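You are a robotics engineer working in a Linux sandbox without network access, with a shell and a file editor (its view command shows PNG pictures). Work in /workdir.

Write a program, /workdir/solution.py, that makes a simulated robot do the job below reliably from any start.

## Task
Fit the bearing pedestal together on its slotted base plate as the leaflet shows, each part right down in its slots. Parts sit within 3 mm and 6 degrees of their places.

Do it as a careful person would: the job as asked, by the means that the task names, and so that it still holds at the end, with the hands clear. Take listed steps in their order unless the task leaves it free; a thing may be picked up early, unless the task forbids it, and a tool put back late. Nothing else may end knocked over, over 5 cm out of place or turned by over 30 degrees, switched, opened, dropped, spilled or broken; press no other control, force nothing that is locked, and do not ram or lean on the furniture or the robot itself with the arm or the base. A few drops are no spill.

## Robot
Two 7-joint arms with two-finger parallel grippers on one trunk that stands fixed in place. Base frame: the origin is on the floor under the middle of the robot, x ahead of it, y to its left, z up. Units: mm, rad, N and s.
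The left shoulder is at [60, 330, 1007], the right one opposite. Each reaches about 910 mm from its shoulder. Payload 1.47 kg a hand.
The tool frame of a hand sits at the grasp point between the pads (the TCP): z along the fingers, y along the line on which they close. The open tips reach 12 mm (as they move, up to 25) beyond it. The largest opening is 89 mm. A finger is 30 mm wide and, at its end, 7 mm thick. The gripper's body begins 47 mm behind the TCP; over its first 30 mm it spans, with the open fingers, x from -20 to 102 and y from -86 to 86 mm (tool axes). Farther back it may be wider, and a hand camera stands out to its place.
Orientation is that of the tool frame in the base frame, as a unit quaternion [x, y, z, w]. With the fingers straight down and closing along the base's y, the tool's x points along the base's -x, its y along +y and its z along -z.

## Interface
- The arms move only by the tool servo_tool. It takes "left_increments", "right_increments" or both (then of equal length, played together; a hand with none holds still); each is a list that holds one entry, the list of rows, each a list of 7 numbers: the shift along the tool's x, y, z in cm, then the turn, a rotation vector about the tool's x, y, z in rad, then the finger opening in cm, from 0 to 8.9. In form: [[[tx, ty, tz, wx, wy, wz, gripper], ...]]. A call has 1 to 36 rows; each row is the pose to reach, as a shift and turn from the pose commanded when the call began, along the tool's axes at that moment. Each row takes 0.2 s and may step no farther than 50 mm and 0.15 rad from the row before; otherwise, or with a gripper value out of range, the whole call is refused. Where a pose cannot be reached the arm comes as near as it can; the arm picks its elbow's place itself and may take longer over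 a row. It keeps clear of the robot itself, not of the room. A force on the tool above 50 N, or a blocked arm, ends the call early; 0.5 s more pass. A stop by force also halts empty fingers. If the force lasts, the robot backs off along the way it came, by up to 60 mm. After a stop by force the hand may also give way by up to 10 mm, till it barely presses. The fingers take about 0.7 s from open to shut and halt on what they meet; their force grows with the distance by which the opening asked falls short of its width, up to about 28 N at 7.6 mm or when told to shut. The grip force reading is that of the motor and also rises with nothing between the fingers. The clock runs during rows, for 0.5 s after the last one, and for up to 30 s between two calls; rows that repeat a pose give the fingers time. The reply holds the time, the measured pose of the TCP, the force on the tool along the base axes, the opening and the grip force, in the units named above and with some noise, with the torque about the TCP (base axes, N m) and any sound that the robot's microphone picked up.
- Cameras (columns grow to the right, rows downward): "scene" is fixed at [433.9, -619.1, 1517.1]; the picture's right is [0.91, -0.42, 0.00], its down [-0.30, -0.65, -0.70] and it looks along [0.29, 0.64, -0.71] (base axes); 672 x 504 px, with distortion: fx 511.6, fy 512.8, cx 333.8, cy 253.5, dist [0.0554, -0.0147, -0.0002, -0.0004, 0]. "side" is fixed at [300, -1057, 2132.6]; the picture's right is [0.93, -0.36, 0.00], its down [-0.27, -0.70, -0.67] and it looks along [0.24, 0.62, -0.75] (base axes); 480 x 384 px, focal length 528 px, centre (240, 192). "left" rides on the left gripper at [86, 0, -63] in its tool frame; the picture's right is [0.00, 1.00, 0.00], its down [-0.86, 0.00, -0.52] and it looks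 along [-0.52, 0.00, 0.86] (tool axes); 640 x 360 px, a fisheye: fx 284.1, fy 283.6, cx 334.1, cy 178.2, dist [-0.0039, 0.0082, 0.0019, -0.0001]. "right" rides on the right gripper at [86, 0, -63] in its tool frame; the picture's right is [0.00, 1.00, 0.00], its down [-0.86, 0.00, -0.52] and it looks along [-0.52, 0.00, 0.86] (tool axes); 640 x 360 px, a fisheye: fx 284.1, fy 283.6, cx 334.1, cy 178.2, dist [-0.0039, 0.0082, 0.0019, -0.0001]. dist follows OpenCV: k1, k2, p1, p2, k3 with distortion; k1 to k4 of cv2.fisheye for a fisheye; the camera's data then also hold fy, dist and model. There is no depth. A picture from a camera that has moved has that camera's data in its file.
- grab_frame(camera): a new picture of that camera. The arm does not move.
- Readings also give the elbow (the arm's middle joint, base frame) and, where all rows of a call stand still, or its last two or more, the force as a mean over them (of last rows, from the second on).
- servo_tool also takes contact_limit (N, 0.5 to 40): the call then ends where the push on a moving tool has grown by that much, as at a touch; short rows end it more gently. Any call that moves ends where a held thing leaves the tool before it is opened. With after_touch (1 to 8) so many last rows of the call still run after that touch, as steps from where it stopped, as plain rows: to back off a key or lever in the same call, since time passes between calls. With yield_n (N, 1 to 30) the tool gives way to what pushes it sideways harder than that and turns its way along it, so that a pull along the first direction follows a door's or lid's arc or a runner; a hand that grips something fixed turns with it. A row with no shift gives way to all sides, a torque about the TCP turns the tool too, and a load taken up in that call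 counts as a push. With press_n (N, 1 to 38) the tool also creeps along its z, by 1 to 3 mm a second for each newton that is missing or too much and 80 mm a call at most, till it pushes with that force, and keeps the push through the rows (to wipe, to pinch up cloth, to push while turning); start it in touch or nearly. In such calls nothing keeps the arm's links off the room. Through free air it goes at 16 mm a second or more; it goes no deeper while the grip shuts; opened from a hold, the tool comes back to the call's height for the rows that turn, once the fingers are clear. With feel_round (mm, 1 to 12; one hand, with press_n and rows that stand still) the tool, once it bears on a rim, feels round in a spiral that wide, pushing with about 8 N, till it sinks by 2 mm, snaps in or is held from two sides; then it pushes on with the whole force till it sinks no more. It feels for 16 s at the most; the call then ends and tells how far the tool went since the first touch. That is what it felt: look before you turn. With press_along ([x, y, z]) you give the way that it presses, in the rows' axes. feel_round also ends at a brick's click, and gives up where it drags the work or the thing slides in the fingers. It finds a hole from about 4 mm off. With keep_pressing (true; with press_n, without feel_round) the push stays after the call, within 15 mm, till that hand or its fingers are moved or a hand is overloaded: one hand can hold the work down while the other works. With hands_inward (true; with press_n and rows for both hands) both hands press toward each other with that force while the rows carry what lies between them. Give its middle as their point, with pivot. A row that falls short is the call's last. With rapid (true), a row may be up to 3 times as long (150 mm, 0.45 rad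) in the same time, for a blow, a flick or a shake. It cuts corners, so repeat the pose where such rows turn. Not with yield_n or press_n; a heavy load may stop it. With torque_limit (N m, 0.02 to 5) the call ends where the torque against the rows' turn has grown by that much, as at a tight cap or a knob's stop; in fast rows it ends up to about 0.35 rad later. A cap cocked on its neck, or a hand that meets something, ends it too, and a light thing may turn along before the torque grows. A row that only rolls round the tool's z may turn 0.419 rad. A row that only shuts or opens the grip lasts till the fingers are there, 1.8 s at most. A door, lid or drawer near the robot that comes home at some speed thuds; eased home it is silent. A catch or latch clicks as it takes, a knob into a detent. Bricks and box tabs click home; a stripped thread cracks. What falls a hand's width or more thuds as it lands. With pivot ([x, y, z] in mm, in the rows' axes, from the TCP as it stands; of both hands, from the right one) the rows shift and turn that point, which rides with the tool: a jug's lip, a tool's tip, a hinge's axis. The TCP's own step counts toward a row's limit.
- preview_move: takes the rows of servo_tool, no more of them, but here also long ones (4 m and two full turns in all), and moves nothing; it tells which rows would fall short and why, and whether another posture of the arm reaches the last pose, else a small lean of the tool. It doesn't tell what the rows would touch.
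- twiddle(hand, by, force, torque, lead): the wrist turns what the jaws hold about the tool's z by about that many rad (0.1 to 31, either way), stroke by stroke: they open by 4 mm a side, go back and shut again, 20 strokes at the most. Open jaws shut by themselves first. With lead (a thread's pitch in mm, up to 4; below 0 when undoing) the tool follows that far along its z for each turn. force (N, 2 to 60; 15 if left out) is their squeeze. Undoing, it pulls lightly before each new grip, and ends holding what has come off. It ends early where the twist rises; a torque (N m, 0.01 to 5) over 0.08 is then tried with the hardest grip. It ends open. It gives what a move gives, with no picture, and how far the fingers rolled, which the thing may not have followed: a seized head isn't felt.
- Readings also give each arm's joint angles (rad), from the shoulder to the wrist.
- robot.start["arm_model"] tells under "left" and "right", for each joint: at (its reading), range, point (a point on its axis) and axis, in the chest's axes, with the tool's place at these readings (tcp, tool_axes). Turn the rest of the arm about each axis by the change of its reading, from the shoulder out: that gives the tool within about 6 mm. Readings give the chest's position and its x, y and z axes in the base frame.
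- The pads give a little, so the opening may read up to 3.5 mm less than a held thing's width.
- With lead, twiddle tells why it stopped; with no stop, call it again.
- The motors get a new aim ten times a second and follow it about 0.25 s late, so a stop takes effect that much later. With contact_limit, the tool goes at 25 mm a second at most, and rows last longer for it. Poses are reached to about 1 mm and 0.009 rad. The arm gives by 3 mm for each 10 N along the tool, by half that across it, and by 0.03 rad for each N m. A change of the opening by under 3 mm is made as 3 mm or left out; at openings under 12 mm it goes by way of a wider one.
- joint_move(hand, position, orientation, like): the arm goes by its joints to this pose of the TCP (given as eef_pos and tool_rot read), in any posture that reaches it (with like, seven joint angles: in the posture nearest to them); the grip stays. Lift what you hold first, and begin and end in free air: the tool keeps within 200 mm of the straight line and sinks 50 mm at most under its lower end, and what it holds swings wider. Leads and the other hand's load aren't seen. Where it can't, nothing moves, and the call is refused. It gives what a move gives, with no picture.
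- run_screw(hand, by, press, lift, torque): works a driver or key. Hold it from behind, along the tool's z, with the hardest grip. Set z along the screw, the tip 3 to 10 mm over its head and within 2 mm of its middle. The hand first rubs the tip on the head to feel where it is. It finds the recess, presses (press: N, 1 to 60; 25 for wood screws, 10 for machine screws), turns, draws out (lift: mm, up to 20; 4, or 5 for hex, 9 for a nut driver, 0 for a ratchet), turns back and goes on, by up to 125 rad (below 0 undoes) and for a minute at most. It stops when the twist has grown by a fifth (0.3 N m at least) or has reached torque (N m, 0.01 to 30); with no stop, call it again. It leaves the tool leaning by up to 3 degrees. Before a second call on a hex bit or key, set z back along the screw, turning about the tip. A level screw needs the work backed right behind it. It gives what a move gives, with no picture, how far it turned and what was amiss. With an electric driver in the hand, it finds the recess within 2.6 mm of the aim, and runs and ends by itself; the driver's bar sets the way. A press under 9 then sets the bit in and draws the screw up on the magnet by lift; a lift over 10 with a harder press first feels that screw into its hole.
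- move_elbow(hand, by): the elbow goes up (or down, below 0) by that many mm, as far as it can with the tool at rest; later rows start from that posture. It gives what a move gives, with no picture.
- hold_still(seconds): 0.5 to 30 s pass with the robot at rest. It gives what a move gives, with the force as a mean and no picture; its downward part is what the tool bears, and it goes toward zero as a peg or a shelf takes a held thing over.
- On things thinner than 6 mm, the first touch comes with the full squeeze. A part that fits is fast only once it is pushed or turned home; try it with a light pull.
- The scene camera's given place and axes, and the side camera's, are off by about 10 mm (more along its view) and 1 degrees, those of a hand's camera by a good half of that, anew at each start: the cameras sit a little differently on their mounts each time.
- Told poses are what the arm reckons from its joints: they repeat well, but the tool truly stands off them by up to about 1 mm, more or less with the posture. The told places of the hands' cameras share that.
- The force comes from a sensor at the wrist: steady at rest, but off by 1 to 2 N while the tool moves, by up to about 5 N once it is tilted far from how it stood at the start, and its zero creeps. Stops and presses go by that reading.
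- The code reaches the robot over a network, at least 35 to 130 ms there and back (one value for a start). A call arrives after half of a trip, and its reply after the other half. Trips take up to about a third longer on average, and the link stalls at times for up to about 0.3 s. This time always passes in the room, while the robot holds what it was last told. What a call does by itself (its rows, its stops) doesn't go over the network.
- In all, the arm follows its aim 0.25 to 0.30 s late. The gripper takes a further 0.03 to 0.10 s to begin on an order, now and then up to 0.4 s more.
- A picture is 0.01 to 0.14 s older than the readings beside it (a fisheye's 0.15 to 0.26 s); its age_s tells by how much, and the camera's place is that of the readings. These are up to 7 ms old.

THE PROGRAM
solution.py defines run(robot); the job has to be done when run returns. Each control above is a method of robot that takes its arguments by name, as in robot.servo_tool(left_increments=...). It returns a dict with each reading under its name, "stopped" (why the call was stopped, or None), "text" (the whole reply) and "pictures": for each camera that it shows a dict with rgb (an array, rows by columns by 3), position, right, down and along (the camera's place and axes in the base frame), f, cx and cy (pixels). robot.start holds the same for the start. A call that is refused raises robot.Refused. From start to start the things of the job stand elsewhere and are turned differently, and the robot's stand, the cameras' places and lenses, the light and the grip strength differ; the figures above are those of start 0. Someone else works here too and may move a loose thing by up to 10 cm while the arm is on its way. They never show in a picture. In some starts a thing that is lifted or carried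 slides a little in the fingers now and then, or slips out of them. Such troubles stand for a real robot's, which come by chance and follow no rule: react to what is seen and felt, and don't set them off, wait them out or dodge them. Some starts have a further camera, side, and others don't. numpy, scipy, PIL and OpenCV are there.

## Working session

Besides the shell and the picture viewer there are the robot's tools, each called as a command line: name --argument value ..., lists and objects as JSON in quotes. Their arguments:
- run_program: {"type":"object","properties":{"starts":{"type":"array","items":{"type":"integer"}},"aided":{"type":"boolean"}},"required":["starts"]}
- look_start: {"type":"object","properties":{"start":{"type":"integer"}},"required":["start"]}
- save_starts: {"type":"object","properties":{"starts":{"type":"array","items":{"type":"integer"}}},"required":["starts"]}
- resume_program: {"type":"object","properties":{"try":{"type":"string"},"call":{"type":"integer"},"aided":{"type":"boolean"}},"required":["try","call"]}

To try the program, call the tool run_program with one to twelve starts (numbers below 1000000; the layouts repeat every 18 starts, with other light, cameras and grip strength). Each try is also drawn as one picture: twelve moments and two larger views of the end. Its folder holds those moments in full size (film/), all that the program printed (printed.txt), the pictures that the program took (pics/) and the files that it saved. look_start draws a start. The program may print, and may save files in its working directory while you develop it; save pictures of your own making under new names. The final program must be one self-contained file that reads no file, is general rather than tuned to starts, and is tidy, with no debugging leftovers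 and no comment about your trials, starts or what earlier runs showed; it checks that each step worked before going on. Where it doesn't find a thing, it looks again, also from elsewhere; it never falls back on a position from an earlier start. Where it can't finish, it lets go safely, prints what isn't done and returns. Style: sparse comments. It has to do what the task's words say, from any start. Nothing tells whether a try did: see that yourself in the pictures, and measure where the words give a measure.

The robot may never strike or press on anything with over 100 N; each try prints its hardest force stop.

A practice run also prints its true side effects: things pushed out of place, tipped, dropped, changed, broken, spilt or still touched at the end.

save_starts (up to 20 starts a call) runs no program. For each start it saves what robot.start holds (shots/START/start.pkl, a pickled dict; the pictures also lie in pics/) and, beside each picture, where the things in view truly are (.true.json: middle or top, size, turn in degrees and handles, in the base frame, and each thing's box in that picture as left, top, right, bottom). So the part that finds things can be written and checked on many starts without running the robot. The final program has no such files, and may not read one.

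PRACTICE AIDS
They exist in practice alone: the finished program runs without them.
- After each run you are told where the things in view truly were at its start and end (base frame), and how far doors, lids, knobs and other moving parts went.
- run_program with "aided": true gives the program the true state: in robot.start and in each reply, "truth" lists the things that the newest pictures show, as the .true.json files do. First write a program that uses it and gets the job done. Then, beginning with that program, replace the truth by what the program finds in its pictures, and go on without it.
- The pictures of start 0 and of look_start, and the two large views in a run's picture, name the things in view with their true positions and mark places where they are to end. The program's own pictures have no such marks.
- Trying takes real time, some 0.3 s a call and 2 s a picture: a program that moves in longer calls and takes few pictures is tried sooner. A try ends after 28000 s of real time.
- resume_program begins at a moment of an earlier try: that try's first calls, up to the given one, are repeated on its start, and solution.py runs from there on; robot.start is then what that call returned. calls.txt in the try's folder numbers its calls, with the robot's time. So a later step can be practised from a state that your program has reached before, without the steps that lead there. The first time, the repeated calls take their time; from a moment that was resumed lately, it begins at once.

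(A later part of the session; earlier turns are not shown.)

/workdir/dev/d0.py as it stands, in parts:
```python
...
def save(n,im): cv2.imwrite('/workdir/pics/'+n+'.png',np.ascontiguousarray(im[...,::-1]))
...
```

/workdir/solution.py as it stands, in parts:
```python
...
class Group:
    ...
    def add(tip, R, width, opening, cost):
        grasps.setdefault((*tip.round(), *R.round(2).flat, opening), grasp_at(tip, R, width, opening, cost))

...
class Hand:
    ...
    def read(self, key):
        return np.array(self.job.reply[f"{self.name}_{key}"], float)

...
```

View /workdir/dev/ends037.png

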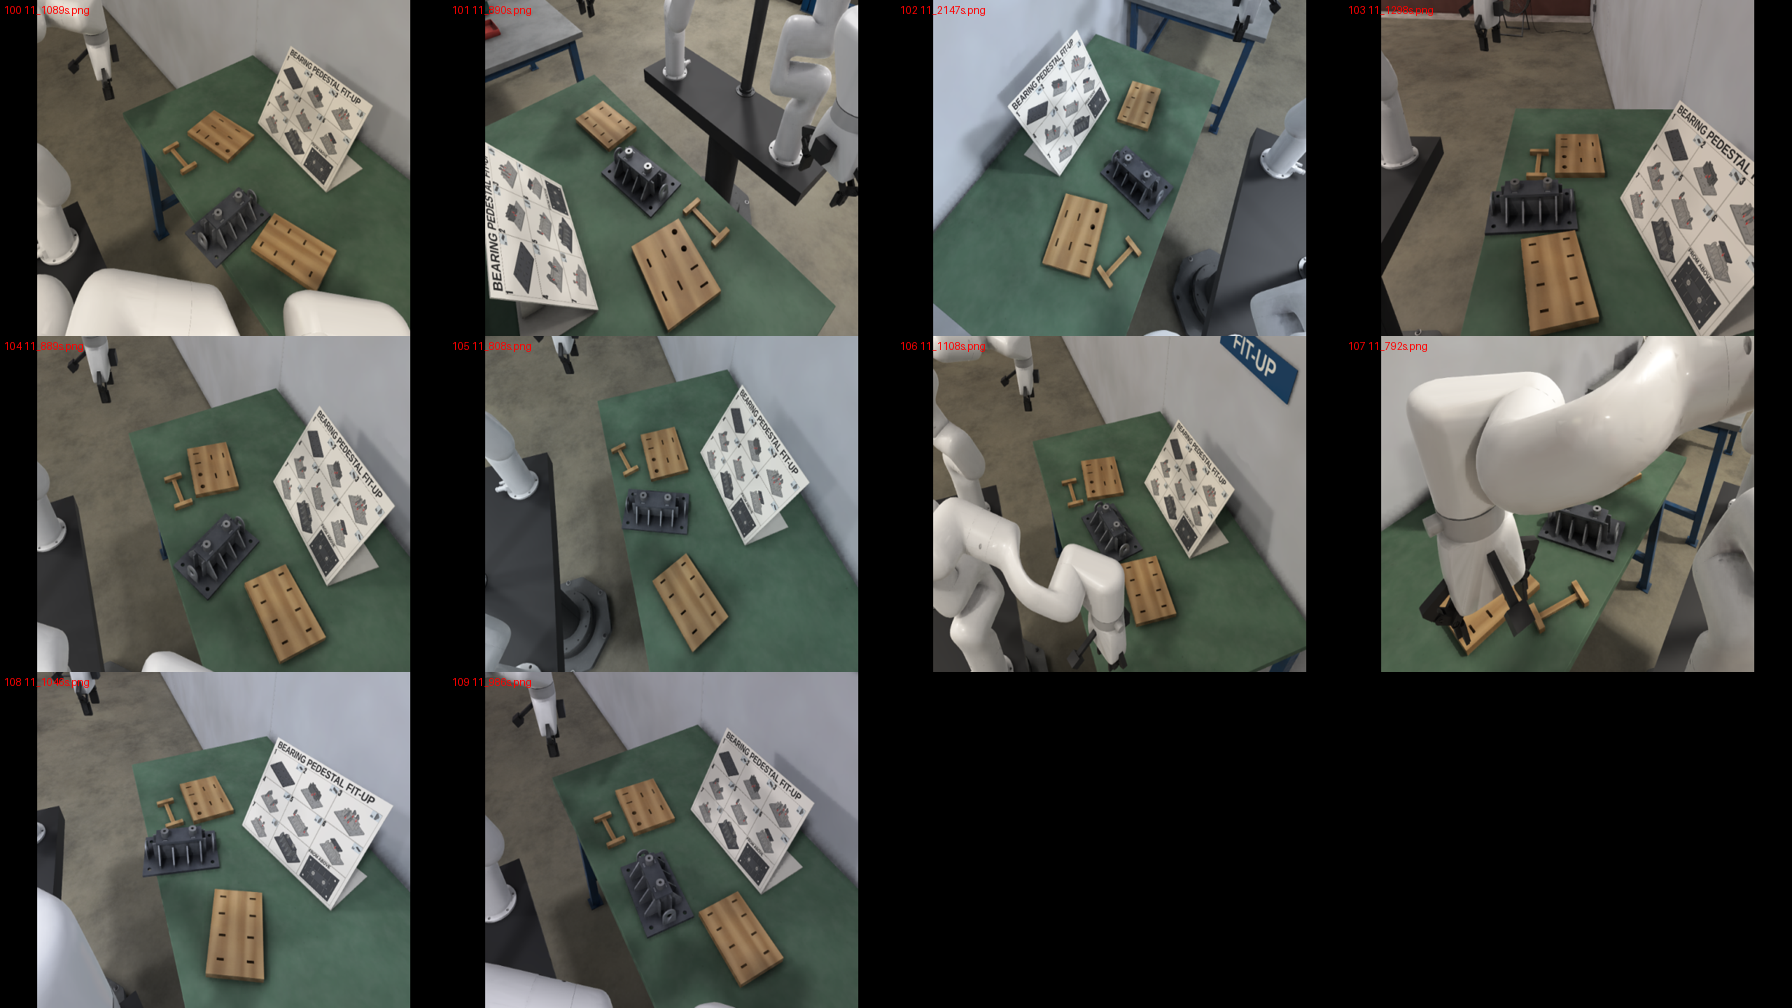

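run_program --starts '[110,111,112,113,114,115,116,117,118,119]'

```text
start 110: the program ran to its end; ended at 1139 s after 622 calls; force stops 0; side effects: none; picture: runs/038_start110/film.png
truly, at the start (base frame, mm): slotted base plate middle [667.0, 17.0, 744.0], turned -20.0 degrees; long web plate middle [765.0, 330.0, 788.0], turned -89.0 degrees; cross rib middle [538.0, -155.0, 784.0], turned 10.0 degrees; lifting lug middle [653.0, 408.0, 780.0], turned 1.0 degrees; round boss middle [448.0, 160.0, 752.0], turned -19.0 degrees; long web plate middle [715.0, 329.0, 788.0], turned -89.0 degrees; cross rib middle [546.0, -206.0, 784.0], turned 10.0 degrees; lifting lug middle [654.0, 358.0, 780.0], turned 1.0 degrees; round boss middle [585.0, -14.0, 760.0], turned -170.0 degrees; gusset middle [599.0, -258.0, 779.0], turned 10.0 degrees; gusset middle [609.0, -317.0, 779.0], turned 10.0 degrees; gusset middle [514.0, -272.0, 779.0], turned -170.0 degrees; gusset middle [523.0, -332.0, 779.0], turned -170.0 degrees; top plate middle [612.0, 145.0, 757.0], turned -88.0 degrees; small parts board middle [553.0, -246.0, 749.0], turned -80.0 degrees; plate rest middle [540.0, 315.0, 748.0], turned -90.0 degrees
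truly, at the end (base frame, mm): slotted base plate middle [577.0, 54.0, 744.0], turned -17.0 degrees; long web plate middle [571.0, 36.0, 778.0], turned -17.0 degrees; cross rib middle [510.0, 75.0, 774.0], turned 73.0 degrees; lifting lug middle [466.0, 89.0, 770.0], turned 73.0 degrees; round boss middle [532.0, 68.0, 821.0], turned -65.0 degrees; long web plate middle [583.0, 72.0, 778.0], turned -17.0 degrees; cross rib middle [644.0, 33.0, 774.0], turned -107.0 degrees; lifting lug middle [688.0, 20.0, 770.0], turned -107.0 degrees; round boss middle [622.0, 40.0, 821.0], turned 172.0 degrees; gusset middle [587.0, 5.0, 769.0], turned -107.0 degrees; gusset middle [567.0, 103.0, 769.0], turned 73.0 degrees; gusset middle [613.0, 89.0, 769.0], turned 73.0 degrees; gusset middle [541.0, 19.0, 769.0], turned -107.0 degrees; top plate middle [577.0, 54.0, 812.0], turned -17.0 degrees; plate rest middle [540.0, 315.0, 748.0], turned -90.0 degrees; small parts board middle [553.0, -246.0, 749.0], turned -80.0 degrees

start 111: the program ran to its end; ended at 942 s after 543 calls; force stops 0; side effects: none; picture: runs/038_start111/film.png
truly, at the start (base frame, mm): slotted base plate middle [564.0, 142.0, 744.0], turned -98.0 degrees; long web plate middle [770.0, 449.0, 788.0], turned -80.0 degrees; cross rib middle [666.0, -95.0, 784.0], turned -1.0 degrees; lifting lug middle [649.0, 509.0, 780.0], turned 10.0 degrees; round boss middle [745.0, 102.0, 752.0], turned 23.0 degrees; long web plate middle [721.0, 440.0, 788.0], turned -80.0 degrees; cross rib middle [665.0, -147.0, 784.0], turned -1.0 degrees; lifting lug middle [657.0, 460.0, 780.0], turned 10.0 degrees; round boss middle [540.0, 205.0, 760.0], turned -36.0 degrees; gusset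 middle [708.0, -207.0, 779.0], turned -1.0 degrees; gusset middle [707.0, -267.0, 779.0], turned -1.0 degrees; gusset middle [621.0, -206.0, 779.0], turned 179.0 degrees; gusset middle [620.0, -266.0, 779.0], turned 179.0 degrees; top plate middle [463.0, 354.0, 755.0], turned 124.0 degrees; small parts board middle [665.0, -187.0, 749.0], turned -91.0 degrees; plate rest middle [510.0, 442.0, 748.0], turned -100.0 degrees
truly, at the end (base frame, mm): slotted base plate middle [530.0, 107.0, 744.0], turned -97.0 degrees; long web plate middle [511.0, 109.0, 778.0], turned 83.0 degrees; cross rib middle [522.0, 37.0, 774.0], turned -7.0 degrees; lifting lug middle [516.0, -9.0, 770.0], turned -7.0 degrees; round boss middle [536.0, 153.0, 821.0], turned 166.0 degrees; long web plate middle [549.0, 104.0, 778.0], turned -97.0 degrees; cross rib middle [539.0, 176.0, 774.0], turned 173.0 degrees; lifting lug middle [544.0, 222.0, 770.0], turned -7.0 degrees; round boss middle [525.0, 60.0, 821.0], turned -162.0 degrees; gusset middle [571.0, 78.0, 769.0], turned -7.0 degrees; gusset middle [490.0, 136.0, 769.0], turned 173.0 degrees; gusset middle [484.0, 88.0, 769.0], turned 173.0 degrees; gusset middle [576.0, 125.0, 769.0], turned -7.0 degrees; top plate middle [530.0, 107.0, 812.0], turned -97.0 degrees; plate rest middle [510.0, 442.0, 748.0], turned -100.0 degrees; large parts board middle [694.0, 430.0, 749.0], turned -80.0 degrees

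start 112: the program ran to its end; ended at 898 s after 540 calls; force stops 0; side effects: none; picture: runs/038_start112/film.png
truly, at the start (base frame, mm): slotted base plate middle [664.0, 29.0, 744.0], turned -91.0 degrees; long web plate middle [781.0, 367.0, 788.0], turned -103.0 degrees; cross rib middle [610.0, -187.0, 784.0], turned -2.0 degrees; lifting lug middle [693.0, 471.0, 780.0], turned -13.0 degrees; round boss middle [738.0, 52.0, 760.0], turned 30.0 degrees; long web plate middle [732.0, 379.0, 788.0], turned -103.0 degrees; cross rib middle [608.0, -239.0, 784.0], turned -2.0 degrees; lifting lug middle [681.0, 422.0, 780.0], turned -13.0 degrees; round boss middle [474.0, 373.0, 752.0], turned 70.0 degrees; gusset middle [649.0, -301.0, 779.0], turned -2.0 degrees; gusset middle [646.0, -361.0, 779.0], turned -2.0 degrees; gusset middle [562.0, -297.0, 779.0], turned 178.0 degrees; gusset middle [559.0, -357.0, 779.0], turned 178.0 degrees; top plate middle [519.0, 264.0, 756.0], turned 177.0 degrees; plate rest middle [546.0, 292.0, 748.0], turned -92.0 degrees; small parts board middle [606.0, -279.0, 749.0], turned -92.0 degrees
truly, at the end (base frame, mm): slotted base plate middle [612.0, 17.0, 744.0], turned -92.0 degrees; long web plate middle [631.0, 16.0, 778.0], turned -92.0 degrees; cross rib middle [615.0, 87.0, 774.0], turned -2.0 degrees; lifting lug middle [616.0, 133.0, 770.0], turned -2.0 degrees; round boss middle [614.0, 64.0, 821.0], turned 97.0 degrees; long web plate middle [593.0, 18.0, 778.0], turned 88.0 degrees; cross rib middle [609.0, -53.0, 774.0], turned -2.0 degrees; lifting lug middle [607.0, -99.0, 770.0], turned -2.0 degrees; round boss middle [610.0, -30.0, 821.0], turned -52.0 degrees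; gusset middle [569.0, 43.0, 769.0], turned 178.0 degrees; gusset middle [654.0, -9.0, 769.0], turned -2.0 degrees; gusset middle [567.0, -5.0, 769.0], turned 178.0 degrees; gusset middle [656.0, 39.0, 769.0], turned -2.0 degrees; top plate middle [612.0, 17.0, 812.0], turned -92.0 degrees; plate rest middle [546.0, 292.0, 748.0], turned -92.0 degrees; small parts board middle [606.0, -279.0, 749.0], turned -92.0 degrees

start 113: the program ran to its end; ended at 850 s after 503 calls; force stops 0; side effects: none; picture: runs/038_start113/film.png
truly, at the start (base frame, mm): slotted base plate middle [605.0, -59.0, 744.0], turned 174.0 degrees; long web plate middle [747.0, 256.0, 788.0], turned -90.0 degrees; cross rib middle [593.0, -265.0, 784.0], turned 21.0 degrees; lifting lug middle [638.0, 337.0, 780.0], turned 0.0 degrees; round boss middle [806.0, -34.0, 752.0], turned 4.0 degrees; long web plate middle [697.0, 256.0, 788.0], turned -90.0 degrees; cross rib middle [612.0, -314.0, 784.0], turned 21.0 degrees; lifting lug middle [638.0, 287.0, 780.0], turned 0.0 degrees; round boss middle [536.0, 336.0, 752.0], turned -168.0 degrees; gusset middle [674.0, -354.0, 779.0], turned 21.0 degrees; gusset middle [696.0, -409.0, 779.0], turned 21.0 degrees; gusset middle [593.0, -385.0, 779.0], turned -159.0 degrees; gusset middle [615.0, -441.0, 779.0], turned -159.0 degrees; top plate middle [520.0, 41.0, 751.0], turned -125.0 degrees; plate rest middle [522.0, 247.0, 748.0], turned -102.0 degrees; small parts board middle [626.0, -351.0, 749.0], turned -69.0 degrees
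truly, at the end (base frame, mm): slotted base plate middle [541.0, -29.0, 744.0], turned 173.0 degrees; long web plate middle [544.0, -11.0, 778.0], turned 173.0 degrees; cross rib middle [611.0, -38.0, 774.0], turned 83.0 degrees; lifting lug middle [656.0, -43.0, 770.0], turned 83.0 degrees; round boss middle [588.0, -35.0, 821.0], turned -94.0 degrees; long web plate middle [539.0, -48.0, 778.0], turned 173.0 degrees; cross rib middle [472.0, -21.0, 774.0], turned 83.0 degrees; lifting lug middle [426.0, -15.0, 770.0], turned -97.0 degrees; round boss middle [495.0, -24.0, 821.0], turned 60.0 degrees; gusset middle [523.0, 17.0, 769.0], turned 82.0 degrees; gusset middle [570.0, 11.0, 769.0], turned 83.0 degrees; gusset middle [512.0, -70.0, 769.0], turned -97.0 degrees; gusset middle [560.0, -75.0, 769.0], turned -97.0 degrees; top plate middle [541.0, -29.0, 812.0], turned 173.0 degrees; small parts board middle [626.0, -351.0, 749.0], turned -68.0 degrees; plate rest middle [522.0, 247.0, 748.0], turned -102.0 degrees

start 114: the program ran to its end; ended at 1026 s after 595 calls; force stops 0; side effects: none; picture: runs/038_start114/film.png
truly, at the start (base frame, mm): slotted base plate middle [604.0, -31.0, 744.0], turned -14.0 degrees; long web plate middle [726.0, 242.0, 788.0], turned -99.0 degrees; cross rib middle [580.0, -246.0, 784.0], turned 29.0 degrees; lifting lug middle [630.0, 338.0, 780.0], turned -9.0 degrees; round boss middle [766.0, 39.0, 752.0], turned 13.0 degrees; long web plate middle [677.0, 250.0, 788.0], turned -99.0 degrees; cross rib middle [606.0, -291.0, 784.0], turned 29.0 degrees; lifting lug middle [622.0, 289.0, 780.0], turned -9.0 degrees; round boss middle [668.0, -31.0, 760.0], turned 42.0 degrees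; gusset middle [673.0, -322.0, 779.0], turned 29.0 degrees; gusset middle [703.0, -375.0, 779.0], turned 29.0 degrees; gusset middle [597.0, -365.0, 779.0], turned -151.0 degrees; gusset middle [627.0, -417.0, 779.0], turned -151.0 degrees; top plate middle [577.0, 96.0, 758.0], turned 55.0 degrees; plate rest middle [490.0, 215.0, 748.0], turned -90.0 degrees; large parts board middle [669.0, 251.0, 749.0], turned -99.0 degrees
truly, at the end (base frame, mm): slotted base plate middle [550.0, -2.0, 744.0], turned -14.0 degrees; long web plate middle [546.0, -20.0, 778.0], turned 166.0 degrees; cross rib middle [618.0, -19.0, 774.0], turned 76.0 degrees; lifting lug middle [663.0, -30.0, 770.0], turned 76.0 degrees; round boss middle [505.0, 9.0, 821.0], turned -8.0 degrees; long web plate middle [555.0, 17.0, 778.0], turned 166.0 degrees; cross rib middle [482.0, 15.0, 774.0], turned 76.0 degrees; lifting lug middle [438.0, 26.0, 770.0], turned -104.0 degrees; round boss middle [596.0, -13.0, 821.0], turned 172.0 degrees; gusset middle [584.0, 35.0, 769.0], turned 76.0 degrees; gusset middle [538.0, 46.0, 769.0], turned 76.0 degrees; gusset middle [516.0, -38.0, 769.0], turned -104.0 degrees; gusset middle [563.0, -50.0, 769.0], turned -104.0 degrees; top plate middle [550.0, -2.0, 812.0], turned -14.0 degrees; small parts board middle [625.0, -326.0, 749.0], turned -60.0 degrees; plate rest middle [490.0, 215.0, 748.0], turned -90.0 degrees
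a rib slipped out of the fingers; looking again

start 115: the program ran to its end; ended at 957 s after 523 calls; force stops 0; side effects: none; picture: runs/038_start115/film.png
truly, at the start (base frame, mm): slotted base plate middle [601.0, 41.0, 744.0], turned -173.0 degrees; long web plate middle [721.0, 361.0, 788.0], turned -107.0 degrees; cross rib middle [656.0, -104.0, 784.0], turned -7.0 degrees; lifting lug middle [640.0, 470.0, 780.0], turned -17.0 degrees; round boss middle [578.0, 206.0, 752.0], turned -18.0 degrees; long web plate middle [673.0, 376.0, 788.0], turned -107.0 degrees; cross rib middle [649.0, -155.0, 784.0], turned -7.0 degrees; lifting lug middle [625.0, 422.0, 780.0], turned -17.0 degrees; round boss middle [657.0, 177.0, 752.0], turned -171.0 degrees; gusset middle [685.0, -220.0, 779.0], turned -7.0 degrees; gusset middle [678.0, -280.0, 779.0], turned -7.0 degrees; gusset middle [599.0, -210.0, 779.0], turned 173.0 degrees; gusset middle [592.0, -269.0, 779.0], turned 173.0 degrees; top plate middle [438.0, 199.0, 744.0], turned -69.0 degrees; plate rest middle [490.0, 365.0, 748.0], turned -90.0 degrees; large parts board middle [666.0, 378.0, 749.0], turned -107.0 degrees
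truly, at the end (base frame, mm): slotted base plate middle [580.0, 36.0, 744.0], turned -173.0 degrees; long web plate middle [582.0, 17.0, 778.0], turned -173.0 degrees; cross rib middle [650.0, 44.0, 774.0], turned -84.0 degrees; lifting lug middle [465.0, 23.0, 770.0], turned -83.0 degrees; round boss middle [627.0, 41.0, 821.0], turned 43.0 degrees; long web plate middle [578.0, 55.0, 778.0], turned 7.0 degrees; cross rib middle [510.0, 28.0, 774.0], turned 96.0 degrees; lifting lug middle [695.0, 50.0, 770.0], turned -84.0 degrees; round boss middle [534.0, 30.0, 821.0], turned -106.0 degrees; gusset middle [599.0, 82.0, 769.0], turned 97.0 degrees; gusset middle [609.0, -4.0, 769.0], turned -83.0 degrees; gusset middle [561.0, -10.0, 769.0], turned -83.0 degrees; gusset middle [551.0, 77.0, 769.0], turned 96.0 degrees; top plate middle [580.0, 36.0, 812.0], turned -173.0 degrees; plate rest middle [490.0, 365.0, 748.0], turned -90.0 degrees; large parts board middle [665.0, 378.0, 749.0], turned -107.0 degrees

start 116: the program ran to its end; ended at 771 s after 464 calls; force stops 0; side effects: none; picture: runs/038_start116/film.png
truly, at the start (base frame, mm): slotted base plate middle [581.0, 65.0, 744.0], turned 176.0 degrees; long web plate middle [734.0, 367.0, 788.0], turned -87.0 degrees; cross rib middle [668.0, -80.0, 784.0], turned 6.0 degrees; lifting lug middle [621.0, 443.0, 780.0], turned 3.0 degrees; round boss middle [647.0, 193.0, 752.0], turned -31.0 degrees; long web plate middle [684.0, 365.0, 788.0], turned -87.0 degrees; cross rib middle [673.0, -132.0, 784.0], turned 6.0 degrees; lifting lug middle [623.0, 393.0, 780.0], turned 3.0 degrees; round boss middle [497.0, 473.0, 752.0], turned -149.0 degrees; gusset middle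 [723.0, -187.0, 779.0], turned 6.0 degrees; gusset middle [729.0, -247.0, 779.0], turned 6.0 degrees; gusset middle [636.0, -196.0, 779.0], turned -174.0 degrees; gusset middle [642.0, -255.0, 779.0], turned -174.0 degrees; top plate middle [420.0, 252.0, 760.0], turned -28.0 degrees; plate rest middle [455.0, 307.0, 748.0], turned -100.0 degrees; small parts board middle [677.0, -171.0, 749.0], turned -84.0 degrees
truly, at the end (base frame, mm): slotted base plate middle [581.0, 65.0, 744.0], turned 176.0 degrees; long web plate middle [582.0, 84.0, 778.0], turned 176.0 degrees; cross rib middle [511.0, 70.0, 774.0], turned -94.0 degrees; lifting lug middle [465.0, 74.0, 770.0], turned 86.0 degrees; round boss middle [628.0, 62.0, 821.0], turned -155.0 degrees; long web plate middle [579.0, 46.0, 778.0], turned -4.0 degrees; cross rib middle [651.0, 60.0, 774.0], turned -94.0 degrees; lifting lug middle [696.0, 56.0, 770.0], turned 86.0 degrees; round boss middle [534.0, 68.0, 821.0], turned -3.0 degrees; gusset middle [560.0, 110.0, 769.0], turned 86.0 degrees; gusset middle [601.0, 20.0, 769.0], turned -94.0 degrees; gusset middle [553.0, 23.0, 769.0], turned -94.0 degrees; gusset middle [608.0, 107.0, 769.0], turned 86.0 degrees; top plate middle [581.0, 65.0, 812.0], turned -4.0 degrees; plate rest middle [455.0, 307.0, 748.0], turned -100.0 degrees; large parts board middle [675.0, 365.0, 749.0], turned -87.0 degrees

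start 117: the program ran to its end; ended at 1126 s after 647 calls; force stops 0; side effects: none; picture: runs/038_start117/film.png
truly, at the start (base frame, mm): slotted base plate middle [688.0, 111.0, 744.0], turned -171.0 degrees; long web plate middle [803.0, 435.0, 788.0], turned -90.0 degrees; cross rib middle [703.0, -49.0, 784.0], turned 2.0 degrees; lifting lug middle [693.0, 515.0, 780.0], turned 0.0 degrees; round boss middle [608.0, 206.0, 752.0], turned 6.0 degrees; long web plate middle [753.0, 435.0, 788.0], turned -90.0 degrees; cross rib middle [705.0, -101.0, 784.0], turned 2.0 degrees; lifting lug middle [693.0, 465.0, 780.0], turned 0.0 degrees; round boss middle [870.0, 475.0, 752.0], turned 169.0 degrees; gusset middle [751.0, -159.0, 779.0], turned 2.0 degrees; gusset middle [753.0, -219.0, 779.0], turned 2.0 degrees; gusset middle [664.0, -162.0, 779.0], turned -178.0 degrees; gusset middle [666.0, -222.0, 779.0], turned -178.0 degrees; top plate middle [588.0, 344.0, 758.0], turned 80.0 degrees; plate rest middle [565.0, 424.0, 748.0], turned -80.0 degrees; small parts board middle [707.0, -141.0, 749.0], turned -88.0 degrees
truly, at the end (base frame, mm): slotted base plate middle [570.0, 57.0, 744.0], turned -170.0 degrees; long web plate middle [573.0, 38.0, 778.0], turned 10.0 degrees; cross rib middle [639.0, 69.0, 774.0], turned 100.0 degrees; lifting lug middle [684.0, 76.0, 770.0], turned -81.0 degrees; round boss middle [617.0, 64.0, 821.0], turned 2.0 degrees; long web plate middle [567.0, 76.0, 778.0], turned 10.0 degrees; cross rib middle [501.0, 45.0, 774.0], turned 100.0 degrees; lifting lug middle [456.0, 38.0, 770.0], turned -80.0 degrees; round boss middle [524.0, 49.0, 821.0], turned -1.0 degrees; gusset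 middle [553.0, 10.0, 769.0], turned -80.0 degrees; gusset middle [539.0, 96.0, 769.0], turned 100.0 degrees; gusset middle [601.0, 18.0, 769.0], turned -80.0 degrees; gusset middle [586.0, 104.0, 769.0], turned 100.0 degrees; top plate middle [570.0, 57.0, 812.0], turned 9.0 degrees; plate rest middle [565.0, 425.0, 748.0], turned -80.0 degrees
the fingers did not get a top plate; looking again

start 118: the program ran to its end; ended at 1197 s after 692 calls; force stops 0; side effects: none; picture: runs/038_start118/film.png
truly, at the start (base frame, mm): slotted base plate middle [732.0, 159.0, 744.0], turned -170.0 degrees; long web plate middle [822.0, 435.0, 788.0], turned -75.0 degrees; cross rib middle [654.0, -45.0, 784.0], turned 20.0 degrees; lifting lug middle [695.0, 484.0, 780.0], turned 15.0 degrees; round boss middle [503.0, 296.0, 752.0], turned -56.0 degrees; long web plate middle [774.0, 422.0, 788.0], turned -75.0 degrees; cross rib middle [671.0, -94.0, 784.0], turned 20.0 degrees; lifting lug middle [708.0, 435.0, 780.0], turned 15.0 degrees; round boss middle [709.0, 167.0, 760.0], turned 34.0 degrees; gusset middle [733.0, -135.0, 779.0], turned 20.0 degrees; gusset middle [753.0, -192.0, 779.0], turned 20.0 degrees; gusset middle [651.0, -165.0, 779.0], turned -160.0 degrees; gusset middle [671.0, -221.0, 779.0], turned -160.0 degrees; top plate middle [588.0, 487.0, 760.0], turned -82.0 degrees
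truly, at the end (base frame, mm): slotted base plate middle [574.0, 70.0, 744.0], turned -169.0 degrees; long web plate middle [578.0, 51.0, 778.0], turned 11.0 degrees; cross rib middle [505.0, 56.0, 774.0], turned 101.0 degrees; lifting lug middle [460.0, 48.0, 770.0], turned -79.0 degrees; round boss middle [528.0, 61.0, 821.0], turned 76.0 degrees; long web plate middle [571.0, 88.0, 778.0], turned -169.0 degrees; cross rib middle [643.0, 83.0, 774.0], turned -79.0 degrees; lifting lug middle [688.0, 92.0, 770.0], turned -78.0 degrees; round boss middle [621.0, 79.0, 821.0], turned 129.0 degrees; gusset middle [542.0, 108.0, 769.0], turned 101.0 degrees; gusset middle [589.0, 117.0, 769.0], turned 101.0 degrees; gusset middle [559.0, 22.0, 769.0], turned -79.0 degrees; gusset middle [606.0, 32.0, 769.0], turned -79.0 degrees; top plate middle [574.0, 70.0, 812.0], turned 11.0 degrees; plate rest middle [566.0, 415.0, 748.0], turned -88.0 degrees
a top plate slipped out of the fingers; looking again
a boss slipped out of the fingers; looking again

start 119: the program ran to its end; ended at 882 s after 492 calls; force stops 0; side effects: none; picture: runs/038_start119/film.png
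truly, at the start (base frame, mm): slotted base plate middle [561.0, 46.0, 744.0], turned -81.0 degrees; long web plate middle [717.0, 341.0, 788.0], turned -101.0 degrees; cross rib middle [510.0, -168.0, 784.0], turned 6.0 degrees; lifting lug middle [624.0, 440.0, 780.0], turned -11.0 degrees; round boss middle [708.0, 146.0, 752.0], turned -43.0 degrees; long web plate middle [668.0, 350.0, 788.0], turned -101.0 degrees; cross rib middle [516.0, -220.0, 784.0], turned 6.0 degrees; lifting lug middle [615.0, 390.0, 780.0], turned -11.0 degrees; round boss middle [714.0, -45.0, 752.0], turned -119.0 degrees; gusset middle [565.0, -275.0, 779.0], turned 6.0 degrees; gusset middle [572.0, -335.0, 779.0], turned 6.0 degrees; gusset middle [479.0, -284.0, 779.0], turned -174.0 degrees; gusset middle [485.0, -344.0, 779.0], turned -174.0 degrees; top plate middle [514.0, 131.0, 752.0], turned -25.0 degrees; small parts board middle [520.0, -260.0, 749.0], turned -84.0 degrees; plate rest middle [490.0, 315.0, 748.0], turned -90.0 degrees
truly, at the end (base frame, mm): slotted base plate middle [560.0, 43.0, 744.0], turned -82.0 degrees; long web plate middle [578.0, 46.0, 778.0], turned -82.0 degrees; cross rib middle [549.0, 112.0, 774.0], turned 8.0 degrees; lifting lug middle [576.0, -72.0, 770.0], turned -172.0 degrees; round boss middle [566.0, -4.0, 821.0], turned 145.0 degrees; long web plate middle [541.0, 40.0, 778.0], turned -82.0 degrees; cross rib middle [569.0, -26.0, 774.0], turned 8.0 degrees; lifting lug middle [543.0, 158.0, 770.0], turned 8.0 degrees; round boss middle [552.0, 89.0, 821.0], turned -119.0 degrees; gusset middle [606.0, 26.0, 769.0], turned 8.0 degrees; gusset middle [599.0, 73.0, 769.0], turned 8.0 degrees; gusset middle [520.0, 13.0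, 769.0], turned -172.0 degrees; gusset middle [513.0, 61.0, 769.0], turned -172.0 degrees; top plate middle [559.0, 43.0, 812.0], turned -82.0 degrees; plate rest middle [490.0, 315.0, 748.0], turned -90.0 degrees; small parts board middle [520.0, -259.0, 749.0], turned -84.0 degrees
```

```bash
cd /workdir; cat > dev/end038.txt <<'EOF'
110: slotted base plate middle [577.0, 54.0, 744.0], turned -17.0 degrees; long web plate middle [571.0, 36.0, 778.0], turned -17.0 degrees; cross rib middle [510.0, 75.0, 774.0], turned 73.0 degrees; lifting lug middle [466.0, 89.0, 770.0], turned 73.0 degrees; round boss middle [532.0, 68.0, 821.0], turned -65.0 degrees; long web plate middle [583.0, 72.0, 778.0], turned -17.0 degrees; cross rib middle [644.0, 33.0, 774.0], turned -107.0 degrees; lifting lug middle [688.0, 20.0, 770.0], turned -107.0 degrees; round boss middle [622.0, 40.0, 821.0], turned 172.0 degrees; gusset middle [587.0, 5.0, 769.0], turned -107.0 degrees; gusset middle [567.0, 103.0, 769.0], turned 73.0 degrees; gusset middle [613.0, 89.0, 769.0], turned 73.0 degrees; gusset middle [541.0, 19.0, 769.0], turned -107.0 degrees; top plate middle [577.0, 54.0, 812.0], turned -17.0 degrees
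111: slotted base plate middle [530.0, 107.0, 744.0], turned -97.0 degrees; long web plate middle [511.0, 109.0, 778.0], turned 83.0 degrees; cross rib middle [522.0, 37.0, 774.0], turned -7.0 degrees; lifting lug middle [516.0, -9.0, 770.0], turned -7.0 degrees; round boss middle [536.0, 153.0, 821.0], turned 166.0 degrees; long web plate middle [549.0, 104.0, 778.0], turned -97.0 degrees; cross rib middle [539.0, 176.0, 774.0], turned 173.0 degrees; lifting lug middle [544.0, 222.0, 770.0], turned -7.0 degrees; round boss middle [525.0, 60.0, 821.0], turned -162.0 degrees; gusset middle [571.0, 78.0, 769.0], turned -7.0 degrees; gusset middle [490.0, 136.0, 769.0], turned 173.0 degrees; gusset middle [484.0, 88.0, 769.0], turned 173.0 degrees; gusset middle [576.0, 125.0, 769.0], turned -7.0 degrees; top plate middle [530.0, 107.0, 812.0], turned -97.0 degrees
112: slotted base plate middle [612.0, 17.0, 744.0], turned -92.0 degrees; long web plate middle [631.0, 16.0, 778.0], turned -92.0 degrees; cross rib middle [615.0, 87.0, 774.0], turned -2.0 degrees; lifting lug middle [616.0, 133.0, 770.0], turned -2.0 degrees; round boss middle [614.0, 64.0, 821.0], turned 97.0 degrees; long web plate middle [593.0, 18.0, 778.0], turned 88.0 degrees; cross rib middle [609.0, -53.0, 774.0], turned -2.0 degrees; lifting lug middle [607.0, -99.0, 770.0], turned -2.0 degrees; round boss middle [610.0, -30.0, 821.0], turned -52.0 degrees; gusset middle [569.0, 43.0, 769.0], turned 178.0 degrees; gusset middle [654.0, -9.0, 769.0], turned -2.0 degrees; gusset middle [567.0, -5.0, 769.0], turned 178.0 degrees; gusset middle [656.0, 39.0, 769.0], turned -2.0 degrees; top plate middle [612.0, 17.0, 812.0], turned -92.0 degrees
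113: slotted base plate middle [541.0, -29.0, 744.0], turned 173.0 degrees; long web plate middle [544.0, -11.0, 778.0], turned 173.0 degrees; cross rib middle [611.0, -38.0, 774.0], turned 83.0 degrees; lifting lug middle [656.0, -43.0, 770.0], turned 83.0 degrees; round boss middle [588.0, -35.0, 821.0], turned -94.0 degrees; long web plate middle [539.0, -48.0, 778.0], turned 173.0 degrees; cross rib middle [472.0, -21.0, 774.0], turned 83.0 degrees; lifting lug middle [426.0, -15.0, 770.0], turned -97.0 degrees; round boss middle [495.0, -24.0, 821.0], turned 60.0 degrees; gusset middle [523.0, 17.0, 769.0], turned 82.0 degrees; gusset middle [570.0, 11.0, 769.0], turned 83.0 degrees; gusset middle [512.0, -70.0, 769.0], turned -97.0 degrees; gusset middle [560.0, -75.0, 769.0], turned -97.0 degrees; top plate middle [541.0, -29.0, 812.0], turned 173.0 degrees
114: slotted base plate middle [550.0, -2.0, 744.0], turned -14.0 degrees; long web plate middle [546.0, -20.0, 778.0], turned 166.0 degrees; cross rib middle [618.0, -19.0, 774.0], turned 76.0 degrees; lifting lug middle [663.0, -30.0, 770.0], turned 76.0 degrees; round boss middle [505.0, 9.0, 821.0], turned -8.0 degrees; long web plate middle [555.0, 17.0, 778.0], turned 166.0 degrees; cross rib middle [482.0, 15.0, 774.0], turned 76.0 degrees; lifting lug middle [438.0, 26.0, 770.0], turned -104.0 degrees; round boss middle [596.0, -13.0, 821.0], turned 172.0 degrees; gusset middle [584.0, 35.0, 769.0], turned 76.0 degrees; gusset middle [538.0, 46.0, 769.0], turned 76.0 degrees; gusset middle [516.0, -38.0, 769.0], turned -104.0 degrees; gusset middle [563.0, -50.0, 769.0], turned -104.0 degrees; top plate middle [550.0, -2.0, 812.0], turned -14.0 degrees
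115: slotted base plate middle [580.0, 36.0, 744.0], turned -173.0 degrees; long web plate middle [582.0, 17.0, 778.0], turned -173.0 degrees; cross rib middle [650.0, 44.0, 774.0], turned -84.0 degrees; lifting lug middle [465.0, 23.0, 770.0], turned -83.0 degrees; round boss middle [627.0, 41.0, 821.0], turned 43.0 degrees; long web plate middle [578.0, 55.0, 778.0], turned 7.0 degrees; cross rib middle [510.0, 28.0, 774.0], turned 96.0 degrees; lifting lug middle [695.0, 50.0, 770.0], turned -84.0 degrees; round boss middle [534.0, 30.0, 821.0], turned -106.0 degrees; gusset middle [599.0, 82.0, 769.0], turned 97.0 degrees; gusset middle [609.0, -4.0, 769.0], turned -83.0 degrees; gusset middle [561.0, -10.0, 769.0], turned -83.0 degrees; gusset middle [551.0, 77.0, 769.0], turned 96.0 degrees; top plate middle [580.0, 36.0, 812.0], turned -173.0 degrees
116: slotted base plate middle [581.0, 65.0, 744.0], turned 176.0 degrees; long web plate middle [582.0, 84.0, 778.0], turned 176.0 degrees; cross rib middle [511.0, 70.0, 774.0], turned -94.0 degrees; lifting lug middle [465.0, 74.0, 770.0], turned 86.0 degrees; round boss middle [628.0, 62.0, 821.0], turned -155.0 degrees; long web plate middle [579.0, 46.0, 778.0], turned -4.0 degrees; cross rib middle [651.0, 60.0, 774.0], turned -94.0 degrees; lifting lug middle [696.0, 56.0, 770.0], turned 86.0 degrees; round boss middle [534.0, 68.0, 821.0], turned -3.0 degrees; gusset middle [560.0, 110.0, 769.0], turned 86.0 degrees; gusset middle [601.0, 20.0, 769.0], turned -94.0 degrees; gusset middle [553.0, 23.0, 769.0], turned -94.0 degrees; gusset middle [608.0, 107.0, 769.0], turned 86.0 degrees; top plate middle [581.0, 65.0, 812.0], turned -4.0 degrees
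117: slotted base plate middle [570.0, 57.0, 744.0], turned -170.0 degrees; long web plate middle [573.0, 38.0, 778.0], turned 10.0 degrees; cross rib middle [639.0, 69.0, 774.0], turned 100.0 degrees; lifting lug middle [684.0, 76.0, 770.0], turned -81.0 degrees; round boss middle [617.0, 64.0, 821.0], turned 2.0 degrees; long web plate middle [567.0, 76.0, 778.0], turned 10.0 degrees; cross rib middle [501.0, 45.0, 774.0], turned 100.0 degrees; lifting lug middle [456.0, 38.0, 770.0], turned -80.0 degrees; round boss middle [524.0, 49.0, 821.0], turned -1.0 degrees; gusset middle [553.0, 10.0, 769.0], turned -80.0 degrees; gusset middle [539.0, 96.0, 769.0], turned 100.0 degrees; gusset middle [601.0, 18.0, 769.0], turned -80.0 degrees; gusset middle [586.0, 104.0, 769.0], turned 100.0 degrees; top plate middle [570.0, 57.0, 812.0], turned 9.0 degrees
118: slotted base plate middle [574.0, 70.0, 744.0], turned -169.0 degrees; long web plate middle [578.0, 51.0, 778.0], turned 11.0 degrees; cross rib middle [505.0, 56.0, 774.0], turned 101.0 degrees; lifting lug middle [460.0, 48.0, 770.0], turned -79.0 degrees; round boss middle [528.0, 61.0, 821.0], turned 76.0 degrees; long web plate middle [571.0, 88.0, 778.0], turned -169.0 degrees; cross rib middle [643.0, 83.0, 774.0], turned -79.0 degrees; lifting lug middle [688.0, 92.0, 770.0], turned -78.0 degrees; round boss middle [621.0, 79.0, 821.0], turned 129.0 degrees; gusset middle [542.0, 108.0, 769.0], turned 101.0 degrees; gusset middle [589.0, 117.0, 769.0], turned 101.0 degrees; gusset middle [559.0, 22.0, 769.0], turned -79.0 degrees; gusset middle [606.0, 32.0, 769.0], turned -79.0 degrees; top plate middle [574.0, 70.0, 812.0], turned 11.0 degrees
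119: slotted base plate middle [560.0, 43.0, 744.0], turned -82.0 degrees; long web plate middle [578.0, 46.0, 778.0], turned -82.0 degrees; cross rib middle [549.0, 112.0, 774.0], turned 8.0 degrees; lifting lug middle [576.0, -72.0, 770.0], turned -172.0 degrees; round boss middle [566.0, -4.0, 821.0], turned 145.0 degrees; long web plate middle [541.0, 40.0, 778.0], turned -82.0 degrees; cross rib middle [569.0, -26.0, 774.0], turned 8.0 degrees; lifting lug middle [543.0, 158.0, 770.0], turned 8.0 degrees; round boss middle [552.0, 89.0, 821.0], turned -119.0 degrees; gusset middle [606.0, 26.0, 769.0], turned 8.0 degrees; gusset middle [599.0, 73.0, 769.0], turned 8.0 degrees; gusset middle [520.0, 13.0, 769.0], turned -172.0 degrees; gusset middle [513.0, 61.0, 769.0], turned -172.0 degrees; top plate middle [559.0, 43.0, 812.0], turned -82.0 degrees
EOF
python dev/measure.py dev/end038.txt; cmp solution.py old/solution_final_037.py && cmp solution.py runs/038_start119/solution.py && echo same
cat runs/03[78]_*/printed.txt | sort | uniq -c; grep -l slipped runs/03[78]_*/printed.txt
python - <<'EOF'
import glob, ast, re, collections
from PIL import Image, ImageDraw
sheet = Image.new("RGB", (4*448, 3*336))
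for k, s in enumerate(range(110, 120)):
    files = sorted(glob.glob(f"/workdir/runs/038_start{s}/film/*"))
    im = Image.open(files[11]).convert("RGB").resize((448, 336)); ImageDraw.Draw(im).text((4, 4), f"{s}", fill="red")
    sheet.paste(im, (k % 4 * 448, k // 4 * 336))
sheet.save("/workdir/dev/ends038.png")
src = open("/workdir/solution.py").read()
words = collections.Counter(re.findall(r"\w+", src))
names = set()
for n in ast.walk(ast.parse(src)):
    if isinstance(n, (ast.FunctionDef, ast.ClassDef)): names.add(n.name)
    if isinstance(n, ast.Name) and isinstance(n.ctx, ast.Store): names.add(n.id)
    if isinstance(n, ast.Attribute) and isinstance(n.ctx, ast.Store): names.add(n.attr)
    if isinstance(n, ast.alias): names.add((n.asname or n.name))
print("used once:", [n for n in names if words[n] < 2])
EOF
```

```text
110 places filled 13/13, worst offset 1.1 mm, worst height 0 mm, worst turn 0 deg
111 places filled 13/13, worst offset 0.9 mm, worst height 0 mm, worst turn 0 deg
112 places filled 13/13, worst offset 1.0 mm, worst height 0 mm, worst turn 0 deg
113 places filled 13/13, worst offset 1.1 mm, worst height 0 mm, worst turn 1 deg
114 places filled 13/13, worst offset 0.8 mm, worst height 0 mm, worst turn 0 deg
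115 places filled 13/13, worst offset 1.1 mm, worst height 0 mm, worst turn 1 deg
116 places filled 13/13, worst offset 1.2 mm, worst height 0 mm, worst turn 0 deg
117 places filled 13/13, worst offset 1.4 mm, worst height 0 mm, worst turn 1 deg
118 places filled 13/13, worst offset 0.9 mm, worst height 0 mm, worst turn 1 deg
119 places filled 13/13, worst offset 1.6 mm, worst height 0 mm, worst turn 0 deg
same
      4 a boss slipped out of the fingers; looking again
      3 a gusset slipped out of the fingers; looking again
      2 a lug slipped out of the fingers; looking again
      1 a rib slipped out of the fingers; looking again
      1 a top plate slipped out of the fingers; looking again
      1 the fingers did not get a boss; looking again
      1 the fingers did not get a top plate; looking again
runs/037_start102/printed.txt
runs/037_start103/printed.txt
runs/037_start106/printed.txt
runs/038_start114/printed.txt
runs/038_start118/printed.txt
used once: ['run']
```

View /workdir/dev/ends038.png

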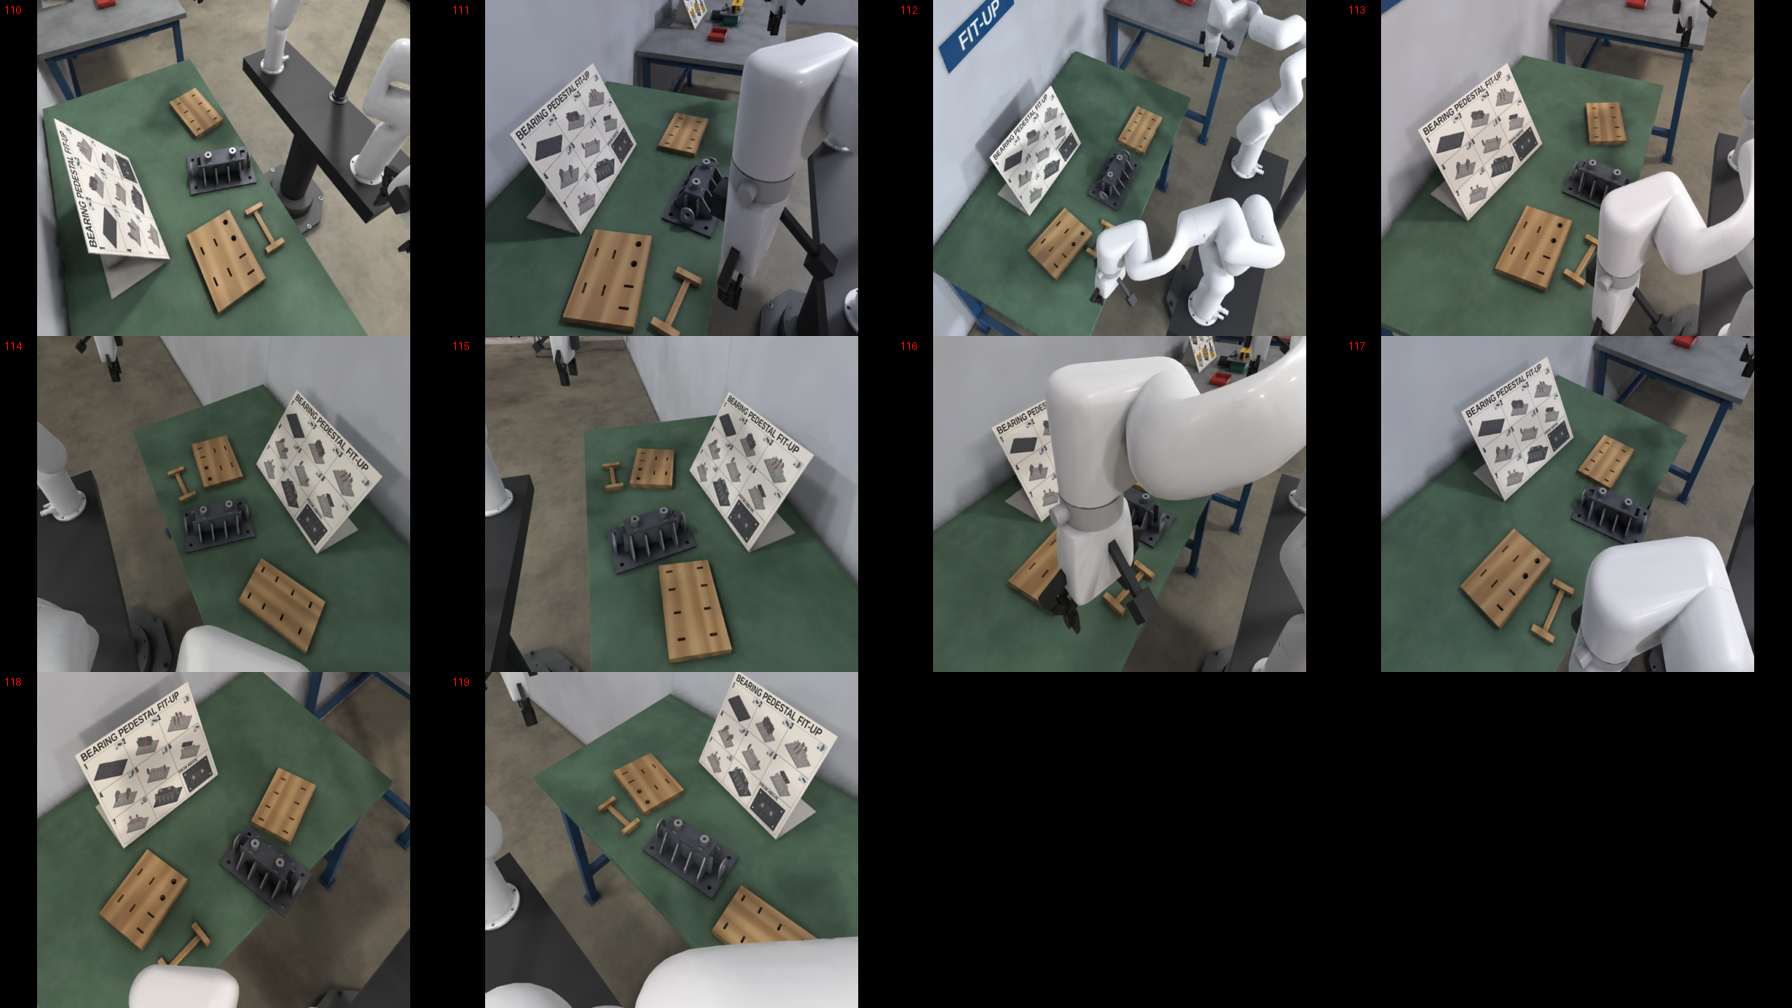

